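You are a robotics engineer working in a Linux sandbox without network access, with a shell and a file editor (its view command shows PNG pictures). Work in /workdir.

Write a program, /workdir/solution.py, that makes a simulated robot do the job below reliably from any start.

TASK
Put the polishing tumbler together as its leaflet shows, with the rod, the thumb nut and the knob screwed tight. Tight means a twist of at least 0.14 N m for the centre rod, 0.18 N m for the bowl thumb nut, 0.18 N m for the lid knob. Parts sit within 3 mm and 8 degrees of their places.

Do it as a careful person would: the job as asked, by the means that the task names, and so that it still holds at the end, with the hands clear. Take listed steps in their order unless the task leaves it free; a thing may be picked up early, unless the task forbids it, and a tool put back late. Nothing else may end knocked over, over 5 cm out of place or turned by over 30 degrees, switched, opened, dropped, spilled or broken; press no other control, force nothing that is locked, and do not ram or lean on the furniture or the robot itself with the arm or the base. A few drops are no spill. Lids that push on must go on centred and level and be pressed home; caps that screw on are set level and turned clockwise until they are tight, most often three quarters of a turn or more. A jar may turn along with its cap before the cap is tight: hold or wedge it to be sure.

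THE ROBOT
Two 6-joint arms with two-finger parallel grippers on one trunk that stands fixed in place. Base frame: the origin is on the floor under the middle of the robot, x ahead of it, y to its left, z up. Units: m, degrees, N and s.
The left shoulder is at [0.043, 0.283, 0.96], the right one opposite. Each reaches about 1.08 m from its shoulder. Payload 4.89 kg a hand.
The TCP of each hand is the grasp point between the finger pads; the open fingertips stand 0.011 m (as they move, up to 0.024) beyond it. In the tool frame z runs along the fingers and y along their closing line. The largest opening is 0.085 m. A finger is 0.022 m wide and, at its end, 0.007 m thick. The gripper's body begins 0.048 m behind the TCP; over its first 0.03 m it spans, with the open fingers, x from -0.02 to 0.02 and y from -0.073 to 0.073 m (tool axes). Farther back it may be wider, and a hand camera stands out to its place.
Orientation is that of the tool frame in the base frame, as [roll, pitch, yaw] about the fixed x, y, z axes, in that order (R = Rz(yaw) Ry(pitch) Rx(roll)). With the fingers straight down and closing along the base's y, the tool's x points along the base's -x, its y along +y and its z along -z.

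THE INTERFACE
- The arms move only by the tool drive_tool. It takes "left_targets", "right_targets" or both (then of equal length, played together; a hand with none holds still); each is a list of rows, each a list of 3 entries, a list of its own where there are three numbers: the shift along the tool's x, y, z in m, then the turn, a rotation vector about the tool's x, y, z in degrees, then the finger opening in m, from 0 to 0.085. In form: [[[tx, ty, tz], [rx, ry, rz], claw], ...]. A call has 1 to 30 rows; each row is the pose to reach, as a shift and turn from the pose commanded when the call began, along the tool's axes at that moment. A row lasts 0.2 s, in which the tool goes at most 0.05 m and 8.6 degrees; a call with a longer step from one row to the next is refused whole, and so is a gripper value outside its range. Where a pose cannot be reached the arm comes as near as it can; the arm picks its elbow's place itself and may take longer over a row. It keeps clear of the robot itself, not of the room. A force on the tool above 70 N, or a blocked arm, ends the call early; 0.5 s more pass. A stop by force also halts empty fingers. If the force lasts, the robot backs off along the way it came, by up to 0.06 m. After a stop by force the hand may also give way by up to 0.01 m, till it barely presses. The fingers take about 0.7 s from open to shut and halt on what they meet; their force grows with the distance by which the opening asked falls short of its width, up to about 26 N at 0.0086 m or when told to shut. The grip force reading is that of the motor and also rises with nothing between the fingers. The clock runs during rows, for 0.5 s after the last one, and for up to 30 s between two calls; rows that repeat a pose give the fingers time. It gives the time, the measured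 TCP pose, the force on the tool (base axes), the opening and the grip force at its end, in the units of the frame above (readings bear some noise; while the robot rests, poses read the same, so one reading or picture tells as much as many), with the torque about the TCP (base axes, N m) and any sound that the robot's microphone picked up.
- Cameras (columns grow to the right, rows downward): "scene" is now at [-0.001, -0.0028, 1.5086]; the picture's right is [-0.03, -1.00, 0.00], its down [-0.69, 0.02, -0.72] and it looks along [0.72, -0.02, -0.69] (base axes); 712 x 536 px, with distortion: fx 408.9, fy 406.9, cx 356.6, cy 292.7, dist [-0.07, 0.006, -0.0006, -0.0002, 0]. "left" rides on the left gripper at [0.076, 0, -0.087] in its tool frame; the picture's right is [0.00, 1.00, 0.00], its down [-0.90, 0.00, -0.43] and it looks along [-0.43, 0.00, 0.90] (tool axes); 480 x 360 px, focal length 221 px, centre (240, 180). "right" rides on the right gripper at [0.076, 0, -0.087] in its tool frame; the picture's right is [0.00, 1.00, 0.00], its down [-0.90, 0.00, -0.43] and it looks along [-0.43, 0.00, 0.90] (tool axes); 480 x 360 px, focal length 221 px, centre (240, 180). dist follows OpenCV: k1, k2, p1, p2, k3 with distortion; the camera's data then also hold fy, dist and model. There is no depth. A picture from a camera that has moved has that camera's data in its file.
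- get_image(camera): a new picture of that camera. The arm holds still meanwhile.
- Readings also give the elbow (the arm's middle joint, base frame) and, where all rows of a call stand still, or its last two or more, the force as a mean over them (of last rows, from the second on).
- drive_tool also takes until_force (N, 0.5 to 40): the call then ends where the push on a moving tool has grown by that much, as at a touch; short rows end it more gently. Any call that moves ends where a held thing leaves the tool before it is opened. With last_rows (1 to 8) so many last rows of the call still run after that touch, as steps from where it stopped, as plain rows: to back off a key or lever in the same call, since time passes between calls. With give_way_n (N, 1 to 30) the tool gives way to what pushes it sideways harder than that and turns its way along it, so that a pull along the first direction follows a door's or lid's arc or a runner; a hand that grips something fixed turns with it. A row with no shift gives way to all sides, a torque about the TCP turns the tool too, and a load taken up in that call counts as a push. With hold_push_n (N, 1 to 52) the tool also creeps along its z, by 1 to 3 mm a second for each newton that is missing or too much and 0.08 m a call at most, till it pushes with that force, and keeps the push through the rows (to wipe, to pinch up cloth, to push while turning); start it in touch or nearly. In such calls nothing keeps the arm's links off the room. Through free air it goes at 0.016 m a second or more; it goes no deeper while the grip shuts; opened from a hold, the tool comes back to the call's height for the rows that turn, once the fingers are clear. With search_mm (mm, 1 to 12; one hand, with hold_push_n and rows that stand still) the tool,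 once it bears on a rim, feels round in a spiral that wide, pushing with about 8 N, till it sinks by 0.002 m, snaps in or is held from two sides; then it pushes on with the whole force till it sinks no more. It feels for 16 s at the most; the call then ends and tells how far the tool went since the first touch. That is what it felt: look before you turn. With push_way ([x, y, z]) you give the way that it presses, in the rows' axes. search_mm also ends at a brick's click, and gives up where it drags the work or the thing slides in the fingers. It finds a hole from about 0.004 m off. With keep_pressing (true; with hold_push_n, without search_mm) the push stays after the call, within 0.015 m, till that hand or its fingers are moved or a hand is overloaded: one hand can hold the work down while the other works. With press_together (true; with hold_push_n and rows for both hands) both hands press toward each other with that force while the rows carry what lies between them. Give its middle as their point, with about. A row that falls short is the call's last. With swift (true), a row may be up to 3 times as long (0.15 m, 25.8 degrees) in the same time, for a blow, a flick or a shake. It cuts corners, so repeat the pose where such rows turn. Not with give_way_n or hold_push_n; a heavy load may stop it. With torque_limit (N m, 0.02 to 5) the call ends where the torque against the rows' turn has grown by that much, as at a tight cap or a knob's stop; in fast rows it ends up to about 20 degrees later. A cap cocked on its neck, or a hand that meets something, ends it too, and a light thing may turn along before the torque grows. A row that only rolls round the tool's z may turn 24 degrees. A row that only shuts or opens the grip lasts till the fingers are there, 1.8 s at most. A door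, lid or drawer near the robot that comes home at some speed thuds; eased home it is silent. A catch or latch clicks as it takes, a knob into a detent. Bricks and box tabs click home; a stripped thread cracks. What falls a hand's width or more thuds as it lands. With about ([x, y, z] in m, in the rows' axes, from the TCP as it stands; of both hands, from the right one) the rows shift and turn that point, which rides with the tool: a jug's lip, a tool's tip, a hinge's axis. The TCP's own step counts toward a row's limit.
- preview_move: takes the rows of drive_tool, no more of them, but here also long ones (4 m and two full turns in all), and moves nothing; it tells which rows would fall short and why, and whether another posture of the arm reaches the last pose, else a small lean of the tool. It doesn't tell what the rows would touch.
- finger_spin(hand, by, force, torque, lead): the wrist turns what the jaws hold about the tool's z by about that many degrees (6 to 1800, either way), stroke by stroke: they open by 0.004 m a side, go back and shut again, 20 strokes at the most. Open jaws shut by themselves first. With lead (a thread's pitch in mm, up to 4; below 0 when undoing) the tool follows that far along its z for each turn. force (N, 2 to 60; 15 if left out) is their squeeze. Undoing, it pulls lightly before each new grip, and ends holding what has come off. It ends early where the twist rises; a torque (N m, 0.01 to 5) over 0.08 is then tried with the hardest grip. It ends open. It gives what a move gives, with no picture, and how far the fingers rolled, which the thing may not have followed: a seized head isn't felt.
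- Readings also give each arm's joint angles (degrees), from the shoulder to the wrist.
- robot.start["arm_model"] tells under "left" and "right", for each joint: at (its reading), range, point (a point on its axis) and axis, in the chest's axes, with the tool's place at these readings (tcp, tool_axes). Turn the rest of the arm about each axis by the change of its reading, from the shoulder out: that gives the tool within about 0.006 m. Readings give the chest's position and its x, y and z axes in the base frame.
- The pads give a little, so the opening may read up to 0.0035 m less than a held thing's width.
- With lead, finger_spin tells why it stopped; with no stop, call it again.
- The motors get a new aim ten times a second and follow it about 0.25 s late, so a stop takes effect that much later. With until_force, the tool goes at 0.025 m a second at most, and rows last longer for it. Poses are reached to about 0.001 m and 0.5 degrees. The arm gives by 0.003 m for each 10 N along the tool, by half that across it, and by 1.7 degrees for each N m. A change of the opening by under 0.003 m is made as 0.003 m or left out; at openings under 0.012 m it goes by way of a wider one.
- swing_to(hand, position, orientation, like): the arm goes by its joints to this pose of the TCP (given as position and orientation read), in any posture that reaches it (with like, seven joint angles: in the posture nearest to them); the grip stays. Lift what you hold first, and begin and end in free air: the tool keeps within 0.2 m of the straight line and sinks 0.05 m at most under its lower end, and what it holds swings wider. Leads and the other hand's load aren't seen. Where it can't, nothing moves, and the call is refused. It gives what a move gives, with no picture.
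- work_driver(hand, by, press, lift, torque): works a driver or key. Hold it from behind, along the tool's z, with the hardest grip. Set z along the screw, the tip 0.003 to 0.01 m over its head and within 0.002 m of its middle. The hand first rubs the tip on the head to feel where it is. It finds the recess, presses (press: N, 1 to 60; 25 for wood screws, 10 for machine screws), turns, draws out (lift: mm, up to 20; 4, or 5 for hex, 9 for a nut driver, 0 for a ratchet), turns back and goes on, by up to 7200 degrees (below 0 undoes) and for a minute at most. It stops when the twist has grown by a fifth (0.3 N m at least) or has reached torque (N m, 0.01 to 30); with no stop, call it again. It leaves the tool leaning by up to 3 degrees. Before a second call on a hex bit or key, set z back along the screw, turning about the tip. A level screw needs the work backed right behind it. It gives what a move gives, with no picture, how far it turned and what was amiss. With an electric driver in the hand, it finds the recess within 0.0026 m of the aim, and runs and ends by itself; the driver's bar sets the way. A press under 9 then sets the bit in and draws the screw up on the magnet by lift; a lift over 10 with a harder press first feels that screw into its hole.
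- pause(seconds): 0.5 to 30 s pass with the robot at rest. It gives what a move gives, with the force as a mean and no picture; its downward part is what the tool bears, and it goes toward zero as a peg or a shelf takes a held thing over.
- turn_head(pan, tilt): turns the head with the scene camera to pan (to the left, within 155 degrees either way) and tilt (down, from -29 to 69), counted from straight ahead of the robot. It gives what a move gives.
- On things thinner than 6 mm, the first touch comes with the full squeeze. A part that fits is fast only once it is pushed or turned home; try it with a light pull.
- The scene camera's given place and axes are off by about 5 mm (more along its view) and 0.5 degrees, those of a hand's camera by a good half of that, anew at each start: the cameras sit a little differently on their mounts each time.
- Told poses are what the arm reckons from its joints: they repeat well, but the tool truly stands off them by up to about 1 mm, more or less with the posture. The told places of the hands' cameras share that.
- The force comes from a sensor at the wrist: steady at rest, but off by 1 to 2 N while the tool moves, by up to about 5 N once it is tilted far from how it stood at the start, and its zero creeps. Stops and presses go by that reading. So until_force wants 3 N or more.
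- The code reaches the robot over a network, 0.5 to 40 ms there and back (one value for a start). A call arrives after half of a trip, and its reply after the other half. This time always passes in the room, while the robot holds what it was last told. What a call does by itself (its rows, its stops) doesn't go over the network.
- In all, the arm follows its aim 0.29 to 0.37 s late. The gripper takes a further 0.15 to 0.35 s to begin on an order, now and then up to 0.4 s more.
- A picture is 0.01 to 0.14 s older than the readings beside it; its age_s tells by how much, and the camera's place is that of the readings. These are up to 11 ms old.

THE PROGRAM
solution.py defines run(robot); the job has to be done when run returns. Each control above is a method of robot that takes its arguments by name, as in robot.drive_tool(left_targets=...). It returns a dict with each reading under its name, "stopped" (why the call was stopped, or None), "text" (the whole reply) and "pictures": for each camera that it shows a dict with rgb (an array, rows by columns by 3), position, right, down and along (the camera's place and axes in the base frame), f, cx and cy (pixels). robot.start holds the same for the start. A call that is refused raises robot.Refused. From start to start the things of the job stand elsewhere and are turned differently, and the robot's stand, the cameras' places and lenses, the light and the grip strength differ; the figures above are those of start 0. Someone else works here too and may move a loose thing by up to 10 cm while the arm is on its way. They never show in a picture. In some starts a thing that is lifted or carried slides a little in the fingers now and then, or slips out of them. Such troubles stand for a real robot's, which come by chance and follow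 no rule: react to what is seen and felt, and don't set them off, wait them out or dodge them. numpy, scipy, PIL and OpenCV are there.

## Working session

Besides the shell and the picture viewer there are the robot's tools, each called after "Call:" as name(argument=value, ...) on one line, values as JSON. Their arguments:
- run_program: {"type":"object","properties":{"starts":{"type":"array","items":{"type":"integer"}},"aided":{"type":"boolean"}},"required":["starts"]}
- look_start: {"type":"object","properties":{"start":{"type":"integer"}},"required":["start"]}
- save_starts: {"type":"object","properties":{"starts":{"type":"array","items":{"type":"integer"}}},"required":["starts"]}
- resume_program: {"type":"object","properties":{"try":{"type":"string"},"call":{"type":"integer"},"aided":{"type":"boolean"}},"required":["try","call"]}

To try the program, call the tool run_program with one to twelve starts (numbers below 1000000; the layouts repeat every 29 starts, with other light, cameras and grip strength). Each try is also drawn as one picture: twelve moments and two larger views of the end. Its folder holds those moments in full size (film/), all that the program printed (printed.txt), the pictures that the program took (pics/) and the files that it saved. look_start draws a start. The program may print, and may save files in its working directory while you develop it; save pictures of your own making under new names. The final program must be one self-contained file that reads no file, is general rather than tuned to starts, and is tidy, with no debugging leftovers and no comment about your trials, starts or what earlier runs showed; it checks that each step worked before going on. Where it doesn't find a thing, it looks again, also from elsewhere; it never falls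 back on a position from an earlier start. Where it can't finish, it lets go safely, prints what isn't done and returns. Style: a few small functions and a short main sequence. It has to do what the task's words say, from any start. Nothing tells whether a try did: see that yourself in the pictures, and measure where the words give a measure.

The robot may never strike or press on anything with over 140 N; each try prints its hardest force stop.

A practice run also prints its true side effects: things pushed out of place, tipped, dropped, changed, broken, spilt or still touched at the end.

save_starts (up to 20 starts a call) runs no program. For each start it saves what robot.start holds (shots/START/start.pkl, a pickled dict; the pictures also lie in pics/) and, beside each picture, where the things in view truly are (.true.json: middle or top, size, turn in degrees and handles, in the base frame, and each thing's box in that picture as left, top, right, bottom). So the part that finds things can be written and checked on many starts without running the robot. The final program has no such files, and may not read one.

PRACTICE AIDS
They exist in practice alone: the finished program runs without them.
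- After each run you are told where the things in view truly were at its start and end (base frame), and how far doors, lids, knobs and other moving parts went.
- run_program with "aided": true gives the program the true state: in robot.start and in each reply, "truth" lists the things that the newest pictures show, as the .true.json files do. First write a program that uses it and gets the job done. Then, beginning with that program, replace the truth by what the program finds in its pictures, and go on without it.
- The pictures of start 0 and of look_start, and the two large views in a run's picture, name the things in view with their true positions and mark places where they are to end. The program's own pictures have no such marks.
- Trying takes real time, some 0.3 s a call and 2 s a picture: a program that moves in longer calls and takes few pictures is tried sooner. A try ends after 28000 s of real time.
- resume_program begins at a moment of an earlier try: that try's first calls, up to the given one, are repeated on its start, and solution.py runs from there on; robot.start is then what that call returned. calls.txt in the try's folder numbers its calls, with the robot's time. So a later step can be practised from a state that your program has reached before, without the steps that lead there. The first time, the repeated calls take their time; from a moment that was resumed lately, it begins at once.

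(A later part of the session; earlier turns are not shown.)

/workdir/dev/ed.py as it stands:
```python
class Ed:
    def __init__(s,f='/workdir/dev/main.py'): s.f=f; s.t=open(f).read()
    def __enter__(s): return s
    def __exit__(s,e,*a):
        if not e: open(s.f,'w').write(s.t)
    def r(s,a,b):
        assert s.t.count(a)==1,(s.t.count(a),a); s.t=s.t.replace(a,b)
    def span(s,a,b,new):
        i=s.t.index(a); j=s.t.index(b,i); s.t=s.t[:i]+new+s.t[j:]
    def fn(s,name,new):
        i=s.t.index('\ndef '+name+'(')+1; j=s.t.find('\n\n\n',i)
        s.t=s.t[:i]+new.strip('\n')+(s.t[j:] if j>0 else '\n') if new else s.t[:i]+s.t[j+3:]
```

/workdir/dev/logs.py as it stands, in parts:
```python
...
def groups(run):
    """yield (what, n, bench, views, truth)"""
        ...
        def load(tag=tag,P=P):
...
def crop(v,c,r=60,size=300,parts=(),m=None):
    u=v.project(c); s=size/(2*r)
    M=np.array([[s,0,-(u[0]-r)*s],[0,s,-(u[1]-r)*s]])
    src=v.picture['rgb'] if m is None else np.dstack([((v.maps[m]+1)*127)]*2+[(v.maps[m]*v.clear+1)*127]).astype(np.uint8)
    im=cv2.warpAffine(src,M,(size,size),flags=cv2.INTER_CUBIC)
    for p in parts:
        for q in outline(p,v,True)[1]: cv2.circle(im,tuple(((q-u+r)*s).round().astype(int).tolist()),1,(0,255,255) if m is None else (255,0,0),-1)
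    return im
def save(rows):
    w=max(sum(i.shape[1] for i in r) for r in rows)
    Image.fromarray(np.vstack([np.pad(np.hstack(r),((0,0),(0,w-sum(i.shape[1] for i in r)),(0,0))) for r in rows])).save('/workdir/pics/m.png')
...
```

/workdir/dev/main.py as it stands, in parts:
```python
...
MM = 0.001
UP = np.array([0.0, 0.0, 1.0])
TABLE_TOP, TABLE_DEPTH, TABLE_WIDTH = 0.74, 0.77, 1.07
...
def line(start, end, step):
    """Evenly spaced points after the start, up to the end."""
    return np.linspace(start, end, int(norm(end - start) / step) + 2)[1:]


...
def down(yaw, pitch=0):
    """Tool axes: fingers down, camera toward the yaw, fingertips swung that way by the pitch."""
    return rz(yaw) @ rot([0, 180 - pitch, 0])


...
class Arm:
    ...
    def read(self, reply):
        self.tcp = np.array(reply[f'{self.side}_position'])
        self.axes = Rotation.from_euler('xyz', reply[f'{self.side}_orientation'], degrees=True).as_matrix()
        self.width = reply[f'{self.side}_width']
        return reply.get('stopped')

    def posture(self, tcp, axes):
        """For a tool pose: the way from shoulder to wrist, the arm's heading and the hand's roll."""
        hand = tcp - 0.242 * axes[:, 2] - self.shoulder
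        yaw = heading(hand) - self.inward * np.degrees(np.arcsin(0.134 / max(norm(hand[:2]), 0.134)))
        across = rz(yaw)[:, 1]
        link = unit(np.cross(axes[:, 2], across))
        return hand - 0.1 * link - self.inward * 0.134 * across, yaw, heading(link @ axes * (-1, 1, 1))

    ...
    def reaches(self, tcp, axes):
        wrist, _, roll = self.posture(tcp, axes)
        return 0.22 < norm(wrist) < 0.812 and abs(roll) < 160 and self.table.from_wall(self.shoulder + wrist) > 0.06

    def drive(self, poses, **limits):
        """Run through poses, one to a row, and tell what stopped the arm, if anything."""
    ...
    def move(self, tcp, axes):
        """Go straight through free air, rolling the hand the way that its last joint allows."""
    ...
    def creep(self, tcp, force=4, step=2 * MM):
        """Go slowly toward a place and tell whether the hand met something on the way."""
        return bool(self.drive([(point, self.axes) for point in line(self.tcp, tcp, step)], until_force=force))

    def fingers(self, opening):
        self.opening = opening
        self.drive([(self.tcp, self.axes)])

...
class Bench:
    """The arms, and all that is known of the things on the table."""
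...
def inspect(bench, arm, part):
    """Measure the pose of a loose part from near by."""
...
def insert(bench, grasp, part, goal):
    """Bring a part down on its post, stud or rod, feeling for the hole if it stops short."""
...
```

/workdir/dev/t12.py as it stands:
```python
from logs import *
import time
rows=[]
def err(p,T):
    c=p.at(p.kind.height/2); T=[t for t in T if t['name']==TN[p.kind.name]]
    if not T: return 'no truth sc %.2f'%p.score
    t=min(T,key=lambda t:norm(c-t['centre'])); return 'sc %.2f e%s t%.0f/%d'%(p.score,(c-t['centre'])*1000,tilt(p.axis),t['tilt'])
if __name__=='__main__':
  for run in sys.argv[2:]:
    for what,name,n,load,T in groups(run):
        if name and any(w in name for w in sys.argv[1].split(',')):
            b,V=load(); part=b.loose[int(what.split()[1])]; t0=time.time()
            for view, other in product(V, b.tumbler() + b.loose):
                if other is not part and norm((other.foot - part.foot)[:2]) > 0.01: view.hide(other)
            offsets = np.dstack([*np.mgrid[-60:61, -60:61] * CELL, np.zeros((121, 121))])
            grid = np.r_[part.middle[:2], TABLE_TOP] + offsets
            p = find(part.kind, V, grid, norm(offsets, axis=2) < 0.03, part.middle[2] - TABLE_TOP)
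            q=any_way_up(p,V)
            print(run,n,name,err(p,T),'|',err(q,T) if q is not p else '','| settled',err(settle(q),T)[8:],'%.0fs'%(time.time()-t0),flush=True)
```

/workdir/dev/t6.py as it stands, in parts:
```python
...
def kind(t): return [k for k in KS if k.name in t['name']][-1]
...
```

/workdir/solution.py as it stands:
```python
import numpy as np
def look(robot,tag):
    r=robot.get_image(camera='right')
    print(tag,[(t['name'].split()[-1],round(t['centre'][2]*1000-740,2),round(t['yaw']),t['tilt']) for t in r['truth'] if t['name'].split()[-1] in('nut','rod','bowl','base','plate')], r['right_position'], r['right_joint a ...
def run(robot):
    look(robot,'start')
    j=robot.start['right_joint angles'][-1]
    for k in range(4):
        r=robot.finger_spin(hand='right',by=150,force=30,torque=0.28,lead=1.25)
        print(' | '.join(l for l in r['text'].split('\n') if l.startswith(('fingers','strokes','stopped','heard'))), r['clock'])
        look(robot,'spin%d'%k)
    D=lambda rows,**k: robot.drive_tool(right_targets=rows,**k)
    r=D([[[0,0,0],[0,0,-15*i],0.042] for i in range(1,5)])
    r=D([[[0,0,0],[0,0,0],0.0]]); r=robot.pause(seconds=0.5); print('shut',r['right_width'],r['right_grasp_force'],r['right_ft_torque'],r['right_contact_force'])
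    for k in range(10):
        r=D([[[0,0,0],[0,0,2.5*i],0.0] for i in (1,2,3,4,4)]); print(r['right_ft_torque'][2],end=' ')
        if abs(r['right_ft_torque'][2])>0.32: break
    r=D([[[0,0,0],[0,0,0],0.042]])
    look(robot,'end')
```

Call:
resume_program(try="014_start9", call=413, aided=true)

```text
start 9: the program crashed; ended at 1192 s after 1 calls; force stops 0; side effects: none; picture: runs/015_start9/film.png
truly, at the start (base frame, m): tumbler base middle [0.743, -0.041, 0.771], turned -89.0 degrees; coil spring middle [0.804, 0.172, 0.763], turned 19.0 degrees; coil spring middle [0.736, 0.138, 0.763], turned -72.0 degrees; coil spring middle [0.796, 0.123, 0.763], turned 51.0 degrees; coil spring middle [0.843, 0.092, 0.755], turned -76.0 degrees; motor plate middle [0.88, 0.284, 0.792], turned -90.0 degrees; rubber cushion middle [0.71, 0.283, 0.762], turned -90.0 degrees; tumbler bowl middle [0.878, -0.244, 0.783], turned -93.0 degrees; tumbler lid middle [0.698, -0.236, 0.76], turned -93.0 degrees; lid washer middle [0.651, -0.379, 0.758], turned -93.0 degrees; centre rod middle [0.966, -0.409, 0.752], turned -131.0 degrees; bowl thumb nut middle [0.874, -0.411, 0.755], turned 38.0 degrees; lid knob middle [0.769, -0.361, 0.757], turned 156.0 degrees; spring board middle [0.795, 0.243, 0.752], turned -90.0 degrees; bowl board middle [0.786, -0.29, 0.754], turned -93.0 degrees
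truly, at the end (base frame, m): tumbler base middle [0.741, -0.043, 0.771], turned -89.0 degrees; coil spring middle [0.778, -0.005, 0.805], turned -22.0 degrees; coil spring middle [0.704, -0.006, 0.805], turned -20.0 degrees; coil spring middle [0.705, -0.08, 0.805], turned -21.0 degrees; coil spring middle [0.779, -0.079, 0.805], turned -1.0 degrees; motor plate middle [0.742, -0.042, 0.814], turned -89.0 degrees; rubber cushion middle [0.742, -0.044, 0.827], turned -121.0 degrees; tumbler bowl middle [0.742, -0.042, 0.864], turned -81.0 degrees; tumbler lid middle [0.698, -0.236, 0.76], turned -93.0 degrees; lid washer middle [0.651, -0.379, 0.758], turned -93.0 degrees; centre rod middle [0.742, -0.042, 0.892], turned 31.0 degrees; bowl thumb nut middle [0.742, -0.042, 0.889], turned -76.0 degrees; lid knob middle [0.769, -0.361, 0.757], turned 156.0 degrees; bowl board middle [0.786, -0.29, 0.754], turned -93.0 degrees; spring board middle [0.795, 0.243, 0.752], turned -90.0 degrees; tumbler leaflet middle [1.111, -0.078, 0.873], turned -88.0 degrees
Traceback (most recent call last):
  File "solution.py", line 6, in run
    look(robot,'start')
    ~~~~^^^^^^^^^^^^^^^
  File "solution.py", line 4, in look
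    print(tag,[(t['name'].split()[-1],round(t['centre'][2]*1000-740,2),round(t['yaw']),t['tilt']) for t in r['truth'] if t['name'].split()[-1] in('nut','rod','bowl','base','plate')], r['right_position'], r['right_joint angles'][-1])
                                                                                                                                                                                       ~^^^^^^^^^^^^^^^^^^
KeyError: 'right_position'
```

```bash
cd /workdir && sed -i "s/, r\['right_position'\], r\['right_joint angles'\]\[-1\])/)/; s/, r\['clock'\])/, r['clock'], r['right_position'], r['right_joint angles'][-1])/; s/    j=robot.start.*//" solution.py
```

```text
(no output)
```

Call:
resume_program(try="014_start9", call=413, aided=true)

```text
start 9: the program ran to its end; ended at 1328 s after 24 calls; force stops 0; side effects: none; picture: runs/016_start9/film.png
truly, at the start (base frame, m): tumbler base middle [0.743, -0.041, 0.771], turned -89.0 degrees; coil spring middle [0.804, 0.172, 0.763], turned 19.0 degrees; coil spring middle [0.736, 0.138, 0.763], turned -72.0 degrees; coil spring middle [0.796, 0.123, 0.763], turned 51.0 degrees; coil spring middle [0.843, 0.092, 0.755], turned -76.0 degrees; motor plate middle [0.88, 0.284, 0.792], turned -90.0 degrees; rubber cushion middle [0.71, 0.283, 0.762], turned -90.0 degrees; tumbler bowl middle [0.878, -0.244, 0.783], turned -93.0 degrees; tumbler lid middle [0.698, -0.236, 0.76], turned -93.0 degrees; lid washer middle [0.651, -0.379, 0.758], turned -93.0 degrees; centre rod middle [0.966, -0.409, 0.752], turned -131.0 degrees; bowl thumb nut middle [0.874, -0.411, 0.755], turned 38.0 degrees; lid knob middle [0.769, -0.361, 0.757], turned 156.0 degrees; spring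 board middle [0.795, 0.243, 0.752], turned -90.0 degrees; bowl board middle [0.786, -0.29, 0.754], turned -93.0 degrees
truly, at the end (base frame, m): tumbler base middle [0.741, -0.043, 0.771], turned -89.0 degrees; coil spring middle [0.704, -0.006, 0.805], turned -22.0 degrees; motor plate middle [0.741, -0.043, 0.814], turned -91.0 degrees; tumbler bowl middle [0.741, -0.042, 0.864], turned -85.0 degrees; tumbler lid middle [0.698, -0.236, 0.76], turned -93.0 degrees; centre rod middle [0.741, -0.043, 0.892], turned 30.0 degrees; bowl thumb nut middle [0.741, -0.043, 0.888], turned -15.0 degrees; bowl board middle [0.786, -0.29, 0.754], turned -93.0 degrees; spring board middle [0.795, 0.243, 0.752], turned -90.0 degrees; tumbler leaflet middle [1.111, -0.078, 0.873], turned -88.0 degrees
start [('base', 31.0, -89, 0), ('plate', 74.0, -89, 0), ('bowl', 124.0, -81, 0), ('rod', 152.0, 31, 0), ('nut', 149.0, -76, 0)]
fingers rolled: 150.0 | strokes: 3 1217.5 [0.7422, -0.0416, 0.9099] 122.9
spin0 [('base', 31.0, -89, 0), ('plate', 74.0, -89, 0), ('bowl', 124.0, -81, 0), ('rod', 152.0, 31, 0), ('nut', 148.0, 134, 0)]
fingers rolled: 109.0 | strokes: 3 | stopped: the twist at the wrist rose to the torque asked for 1244.2 [0.7421, -0.0417, 0.9096] 153.2
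spin1 [('base', 31.0, -89, 0), ('plate', 74.0, -91, 0), ('bowl', 124.0, -83, 0), ('rod', 152.0, 30, 0), ('nut', 148.0, -7, 0)]
fingers rolled: 150.0 | strokes: 4 1279.8 [0.7416, -0.0425, 0.9098] 127.2
spin2 [('base', 31.0, -89, 0), ('plate', 74.0, -91, 0), ('bowl', 124.0, -84, 0), ('rod', 152.0, 30, 0), ('nut', 148.0, -13, 0)]
fingers rolled: 150.0 | strokes: 3 1306.2 [0.7414, -0.0422, 0.9093] 96.7
spin3 [('base', 31.0, -89, 0), ('plate', 74.0, -91, 0), ('bowl', 124.0, -84, 0), ('rod', 152.0, 30, 0), ('nut', 148.0, -14, 0)]
shut 0.028 21.6 [0.05, 0.09, 0.02] [0.4, -0.9, -0.6]
0.17 0.14 0.16 0.17 0.07 0.18 0.12 0.22 0.14 0.16 end [('base', 31.0, -89, 0), ('plate', 74.0, -91, 0), ('bowl', 124.0, -85, 0), ('rod', 152.0, 30, 0), ('nut', 148.0, -15, 0)]
```

```bash
cd /workdir && cat > solution.py <<'EOF'
import numpy as np
def look(robot):
    r=robot.get_image(camera='right'); T={t['name'].split()[-1]:t for t in r['truth']}
    return 'nut %s rod %s bowl %s'%(T['nut']['yaw'],T['rod']['yaw'],T['bowl']['yaw'])
def run(robot):
    D=lambda rows,**k: robot.drive_tool(right_targets=rows,**k)
    for by,tq in [(450,0.06),(300,0.1),(300,0.14),(300,0.18),(300,0.2),(300,0.22),(300,0.22),(300,0.24),(300,0.24),(300,0.26),(300,0.22)]:
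        r=robot.finger_spin(hand='right',by=by,force=30,torque=tq,lead=1.25)
        print(tq,' | '.join(l for l in r['text'].split('\n') if l.startswith(('fingers','strokes','stopped','heard'))), r['right_position'][2], look(robot))
    r=D([[[0,0,0],[0,0,-15*i],0.042] for i in range(1,5)])
    for tq in (0.18,0.2,0.22,0.24,0.26):
        r=D([[[0,0,0],[0,0,0],0.0]]); t0=r['right_ft_torque'][2]
        r=D([[[0,0,0],[0,0,1.0*i],0.0] for i in range(1,21)],torque_limit=tq); print(tq,t0,r['right_ft_torque'][2],(r['stopped'] or '')[:40],end=' ')
        r=D([[[0,0,0],[0,0,0],0.042]]); print(look(robot))
EOF
```

```text
(no output)
```

Call:
resume_program(try="014_start9", call=413, aided=true)

```text
start 9: the program ran to its end; ended at 1433 s after 43 calls; force stops 0; side effects: none; picture: runs/017_start9/film.png
truly, at the start (base frame, m): tumbler base middle [0.743, -0.041, 0.771], turned -89.0 degrees; coil spring middle [0.804, 0.172, 0.763], turned 19.0 degrees; coil spring middle [0.736, 0.138, 0.763], turned -72.0 degrees; coil spring middle [0.796, 0.123, 0.763], turned 51.0 degrees; coil spring middle [0.843, 0.092, 0.755], turned -76.0 degrees; motor plate middle [0.88, 0.284, 0.792], turned -90.0 degrees; rubber cushion middle [0.71, 0.283, 0.762], turned -90.0 degrees; tumbler bowl middle [0.878, -0.244, 0.783], turned -93.0 degrees; tumbler lid middle [0.698, -0.236, 0.76], turned -93.0 degrees; lid washer middle [0.651, -0.379, 0.758], turned -93.0 degrees; centre rod middle [0.966, -0.409, 0.752], turned -131.0 degrees; bowl thumb nut middle [0.874, -0.411, 0.755], turned 38.0 degrees; lid knob middle [0.769, -0.361, 0.757], turned 156.0 degrees; spring board middle [0.795, 0.243, 0.752], turned -90.0 degrees; bowl board middle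 [0.786, -0.29, 0.754], turned -93.0 degrees
truly, at the end (base frame, m): tumbler base middle [0.741, -0.043, 0.771], turned -89.0 degrees; coil spring middle [0.704, -0.006, 0.805], turned -21.0 degrees; motor plate middle [0.741, -0.043, 0.814], turned -91.0 degrees; tumbler bowl middle [0.741, -0.043, 0.864], turned -84.0 degrees; tumbler lid middle [0.698, -0.236, 0.76], turned -93.0 degrees; lid washer middle [0.651, -0.379, 0.758], turned -93.0 degrees; centre rod middle [0.741, -0.043, 0.892], turned 33.0 degrees; bowl thumb nut middle [0.741, -0.043, 0.888], turned -14.0 degrees; bowl board middle [0.786, -0.29, 0.754], turned -93.0 degrees; spring board middle [0.795, 0.243, 0.752], turned -90.0 degrees; tumbler leaflet middle [1.111, -0.078, 0.873], turned -88.0 degrees
0.06 fingers rolled: 181.0 | strokes: 4 | stopped: the twist at the wrist rose to the torque asked for 0.9101 nut 99.0 rod 34.0 bowl -82.0
0.1 fingers rolled: 16.0 | strokes: 2 | stopped: the twist at the wrist rose to the torque asked for 0.91 nut 76.0 rod 34.0 bowl -82.0
0.14 fingers rolled: 16.0 | strokes: 2 | stopped: the twist at the wrist rose to the torque asked for 0.91 nut 55.0 rod 36.0 bowl -80.0
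0.18 fingers rolled: 8.0 | strokes: 2 | stopped: the twist at the wrist rose to the torque asked for 0.91 nut 30.0 rod 36.0 bowl -81.0
0.2 fingers rolled: 14.0 | strokes: 2 | stopped: the twist at the wrist rose to the torque asked for 0.9099 nut 17.0 rod 37.0 bowl -80.0
0.22 fingers rolled: 13.0 | strokes: 2 | stopped: the twist at the wrist rose to the torque asked for 0.9099 nut 2.0 rod 35.0 bowl -81.0
0.22 fingers rolled: 0.0 | strokes: 2 | stopped: the twist at the wrist rose to the torque asked for 0.9099 nut -5.0 rod 34.0 bowl -83.0
0.24 fingers rolled: 18.0 | strokes: 2 | stopped: the twist at the wrist rose to the torque asked for 0.91 nut -7.0 rod 34.0 bowl -83.0
0.24 fingers rolled: 20.0 | strokes: 2 | stopped: the twist at the wrist rose to the torque asked for 0.9101 nut -9.0 rod 34.0 bowl -82.0
0.26 fingers rolled: 243.0 | strokes: 5 | stopped: the twist at the wrist rose to the torque asked for 0.9101 nut -13.0 rod 34.0 bowl -84.0
0.22 fingers rolled: 21.0 | strokes: 2 | stopped: the twist at the wrist rose to the torque asked for 0.9102 nut -13.0 rod 34.0 bowl -84.0
0.18 0.01 0.0 stopped in row 15 (right hand): the torq nut -14.0 rod 34.0 bowl -84.0
0.2 0.02 -0.1 stopped in row 3 (right hand): the torqu nut -14.0 rod 34.0 bowl -84.0
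0.22 -0.02 -0.11 stopped in row 4 (right hand): the torqu nut -14.0 rod 34.0 bowl -84.0
0.24 -0.04 -0.08 stopped in row 3 (right hand): the torqu nut -14.0 rod 34.0 bowl -84.0
0.26 -0.04 0.18  nut -14.0 rod 33.0 bowl -84.0
```

```bash
cd /workdir && cat > dev/exp2.py <<'EOF'

import pickle
def run(robot):
    now = robot.start
    class R:
        start = pickle.load(open('/workdir/runs/014_start9/log.pkl','rb'))['start']
        drive_tool = robot.drive_tool; get_image = robot.get_image
    b = Bench(R); arm = b.arms[1]; arm.read(now)
    np.set_printoptions(suppress=True, precision=1)
    P = lambda: (arm.tcp - TABLE_TOP * UP) * 1000
    arm.fingers(0.056)
    print('palm', arm.creep(np.r_[arm.tcp[:2], TABLE_TOP + 0.122], 4, 1.5 * MM), P())
    arm.move(np.r_[arm.tcp[:2], 1.02], arm.axes)
    arm.fingers(0.02)
    for pitch in (40, 50, 60):
        axes = down(-100, -pitch)
        spot = np.array([0.62, 0.03, 0.98])
        print(arm.reaches(spot, axes), arm.posture(spot, axes)[2])
        arm.move(spot, axes); arm.move(spot - 0.15 * UP, axes)
        hit = arm.creep(np.r_[spot[:2], TABLE_TOP + 0.01], 4, 1.5 * MM)
        r = robot.pause(seconds=0.5)
        print(pitch, hit, P(), 'tips at', (arm.tcp[2] - TABLE_TOP + 0.024 * axes[2, 2] - 0.011 * abs(axes[2, 0])) * 1000, 'model cam', (arm.tcp[2] - TABLE_TOP) * 1000 + axes[2] @ (105, 0, -62), 'lens', (arm.tcp[2] - TABLE_TOP) * 1000 + axes[2] @ (76, 0, -87), r['right_contact_force'], r['right_ft_torque'])
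        arm.move(spot, axes)
EOF
cat dev/main.py dev/exp2.py > solution.py
```

```text
(no output)
```

Call:
resume_program(try="014_start9", call=413, aided=true)

```text
start 9: the program ran to its end; ended at 1229 s after 19 calls; force stops 0; side effects: none; picture: runs/018_start9/film.png
truly, at the start (base frame, m): tumbler base middle [0.743, -0.041, 0.771], turned -89.0 degrees; coil spring middle [0.804, 0.172, 0.763], turned 19.0 degrees; coil spring middle [0.736, 0.138, 0.763], turned -72.0 degrees; coil spring middle [0.796, 0.123, 0.763], turned 51.0 degrees; coil spring middle [0.843, 0.092, 0.755], turned -76.0 degrees; motor plate middle [0.88, 0.284, 0.792], turned -90.0 degrees; rubber cushion middle [0.71, 0.283, 0.762], turned -90.0 degrees; tumbler bowl middle [0.878, -0.244, 0.783], turned -93.0 degrees; tumbler lid middle [0.698, -0.236, 0.76], turned -93.0 degrees; lid washer middle [0.651, -0.379, 0.758], turned -93.0 degrees; centre rod middle [0.966, -0.409, 0.752], turned -131.0 degrees; bowl thumb nut middle [0.874, -0.411, 0.755], turned 38.0 degrees; lid knob middle [0.769, -0.361, 0.757], turned 156.0 degrees; spring board middle [0.795, 0.243, 0.752], turned -90.0 degrees; bowl board middle [0.786, -0.29, 0.754], turned -93.0 degrees
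truly, at the end (base frame, m): tumbler base middle [0.742, -0.043, 0.771], turned -89.0 degrees; coil spring middle [0.704, -0.006, 0.805], turned -30.0 degrees; motor plate middle [0.742, -0.043, 0.814], turned -89.0 degrees; tumbler bowl middle [0.742, -0.043, 0.864], turned -85.0 degrees; tumbler lid middle [0.698, -0.236, 0.76], turned -93.0 degrees; lid washer middle [0.651, -0.379, 0.758], turned -93.0 degrees; centre rod middle [0.742, -0.043, 0.892], turned 31.0 degrees; spring board middle [0.795, 0.243, 0.752], turned -90.0 degrees; bowl board middle [0.786, -0.29, 0.754], turned -93.0 degrees
palm True [742.2 -42.  148.3]
True 122.9572912234497
40 True [618.4  30.9  80.4] tips at 54.94426965859262 model cam 195.3874544904633 lens 195.8977248875281 [-2.5, 4.5, 3.0] [-0.66, -0.03, -0.01]
True 124.41762977885719
50 True [619.   30.2  74.3] tips at 50.44660849321432 model cam 194.5874983280582 lens 188.4418997197713 [-0.7, 3.9, 1.8] [-0.6, 0.12, 0.07]
True 128.2618625085372
60 True [619.7  30.1  75.5] tips at 53.97372055837118 model cam 197.43266739736606 lens 184.81793068761738 [2.0, 3.8, 3.9] [-0.74, 0.18, 0.23]
```

```bash
cd /workdir && python3 - <<'EOF'
import sys; sys.path.insert(0,'dev')
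from ed import Ed
with Ed('/workdir/dev/exp2.py') as e:
    e.span("    arm.fingers(0.056)","    arm.move(np.r_[arm.tcp[:2], 1.02]","")
    e.r("for pitch in (40, 50, 60):","for pitch in (40, -40, -50, -60):")
    e.r("hit = arm.creep(np.r_[spot[:2], TABLE_TOP + 0.01], 4, 1.5 * MM)","r = robot.pause(seconds=0.5); print('before', P(), r['right_contact_force'], r['right_joint angles'], r['left_position'])\n        hit = arm.drive([(p, arm.axes) for p in line(arm.tcp, np.r_[spot[:2], TABLE_TOP + 0.01], 1.5 * MM)], until_force=4)")
EOF
cat dev/main.py dev/exp2.py > solution.py
```

```text
(no output)
```

Call:
resume_program(try="014_start9", call=413, aided=true)

```text
start 9: the program ran to its end; ended at 1260 s after 29 calls; force stops 0; side effects: none; picture: runs/019_start9/film.png
truly, at the start (base frame, m): tumbler base middle [0.743, -0.041, 0.771], turned -89.0 degrees; coil spring middle [0.804, 0.172, 0.763], turned 19.0 degrees; coil spring middle [0.736, 0.138, 0.763], turned -72.0 degrees; coil spring middle [0.796, 0.123, 0.763], turned 51.0 degrees; coil spring middle [0.843, 0.092, 0.755], turned -76.0 degrees; motor plate middle [0.88, 0.284, 0.792], turned -90.0 degrees; rubber cushion middle [0.71, 0.283, 0.762], turned -90.0 degrees; tumbler bowl middle [0.878, -0.244, 0.783], turned -93.0 degrees; tumbler lid middle [0.698, -0.236, 0.76], turned -93.0 degrees; lid washer middle [0.651, -0.379, 0.758], turned -93.0 degrees; centre rod middle [0.966, -0.409, 0.752], turned -131.0 degrees; bowl thumb nut middle [0.874, -0.411, 0.755], turned 38.0 degrees; lid knob middle [0.769, -0.361, 0.757], turned 156.0 degrees; spring board middle [0.795, 0.243, 0.752], turned -90.0 degrees; bowl board middle [0.786, -0.29, 0.754], turned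 -93.0 degrees
truly, at the end (base frame, m): tumbler base middle [0.742, -0.043, 0.771], turned -89.0 degrees; coil spring middle [0.704, -0.007, 0.805], turned -20.0 degrees; motor plate middle [0.741, -0.043, 0.814], turned -89.0 degrees; tumbler bowl middle [0.742, -0.043, 0.864], turned -82.0 degrees; tumbler lid middle [0.698, -0.236, 0.76], turned -93.0 degrees; lid washer middle [0.651, -0.379, 0.758], turned -93.0 degrees; centre rod middle [0.741, -0.043, 0.892], turned 31.0 degrees; bowl thumb nut middle [0.741, -0.043, 0.889], turned -76.0 degrees; lid knob middle [0.769, -0.361, 0.757], turned 156.0 degrees; spring board middle [0.795, 0.243, 0.752], turned -90.0 degrees; bowl board middle [0.786, -0.29, 0.754], turned -93.0 degrees
True 122.9572912234497
before [618.8  30.6  89.4] [-5.0, 5.3, 5.6] [16.8, 38.5, 0.0, 104.9, 165.1, 55.9, 123.8] [0.4393, 0.3201, 1.0989]
40 stopped in row 7 (right hand): the force on the tool changed by as much as was asked; the commanded pose now lies on the row's line, as far along as the tool got [618.8  30.6  81.8] tips at 56.34426965859257 model cam 196.78745449046326 lens 197.29772488752806 [-4.4, 5.3, 2.9] [-0.69, -0.24, -0.16]
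True 144.0879515565385
before [620.2  29.2  90.2] [0.5, -2.9, -3.0] [36.6, 60.0, 0.0, 45.4, 73.9, 116.2, 144.1] [0.4396, 0.3201, 1.0988]
-40 stopped in row 16 (right hand): the force on the tool changed by as much as was asked; the commanded pose now lies on the row's line, as far along as the tool got [620.1  29.7  25.9] tips at 0.44426965859262807 model cam 5.902056456290019 lens 43.69400821517412 [0.8, -4.0, -3.2] [0.14, 0.2, -0.13]
False 149.92387803602907
before [619.7  29.3  89.9] [0.3, -4.6, -3.7] [38.0, 68.3, 0.0, 31.4, 58.0, 120.9, 150.2] [0.4396, 0.3201, 1.0988]
-50 stopped in row 18 (right hand): the force on the tool changed by as much as was asked; the commanded pose now lies on the row's line, as far along as the tool got [619.5  30.2  24.4] tips at 0.5466084932142772 model cam -16.181834726927285 lens 22.10314436568656 [0.3, -4.7, -3.5] [0.05, 0.11, -0.14]
False 156.53955925831738
before [614.   25.8  89.4] [1.0, -5.4, -4.1] [39.0, 79.1, 0.0, 12.2, 38.8, 124.1, 156.5] [0.4396, 0.3201, 1.0988]
-60 stopped in row 6 (right hand): the force on the tool changed by as much as was asked; the commanded pose now lies on the row's line, as far along as the tool got [618.7  28.2  40.9] tips at 19.373720558371225 model cam -19.03266739736604 lens 18.582069312382682 [1.4, -5.8, -2.0] [0.13, 0.1, -0.28]
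```

```bash
cd /workdir/dev && cat > t15.py <<'EOF'
# show inspect fits:  t15.py RUN:call ...
from logs import *
from t12 import err
rows=[]
for a in sys.argv[1:]:
    run,n=a.split(':')[:2]; r=int((a.split(':')+[40])[2])
    for what,name,k,load,T in groups(run):
        if name and k>=int(n):
            b,V=load(); part=b.loose[int(what.split()[1])]
            main.close_views=lambda *a: V
            try: inspect(b,V[0].arm,part)
            except Trouble as e: print(e)
            print(run,k,name,err(part,T)); c=part.middle
            rows.append([crop(v,c,r,260) for v in V[:3]]+[crop(v,c,r,260,m=part.kind.colour,parts=[part]) for v in V[:3]]); break
save(rows)
EOF
OMP_NUM_THREADS=1 python3 t15.py 014_start11:128 014_start29:160:90; OMP_NUM_THREADS=1 python3 t12.py spring 014_start11
```

```text
014_start11 128 spring sc 0.61 e[0.2 0.5 4.8] t66/90
014_start11 39 spring sc 0.72 e[-0.9  0.3  2.2] t0/0 |  | settled e[-0.9  0.3 -1. ] t0/0 1s
014_start11 76 spring sc 0.66 e[-0.3  0.2  2.6] t0/0 |  | settled e[-0.3  0.2 -1. ] t0/0 1s
014_start11 106 spring sc 0.60 e[-0.3  0.1  2.4] t0/0 |  | settled e[-0.3  0.1 -1. ] t0/0 1s
014_start11 128 spring sc 0.53 e[0.1 0.8 1.9] t90/90 | sc 0.61 e[0.2 0.5 4.6] t66/90 | settled e[0.2 0.5 4.8] t66/90 1s
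014_start11 340 spring sc 0.72 e[0.6 0.4 1. ] t92/90 |  | settled e[0.6 0.4 0.5] t90/90 1s
```

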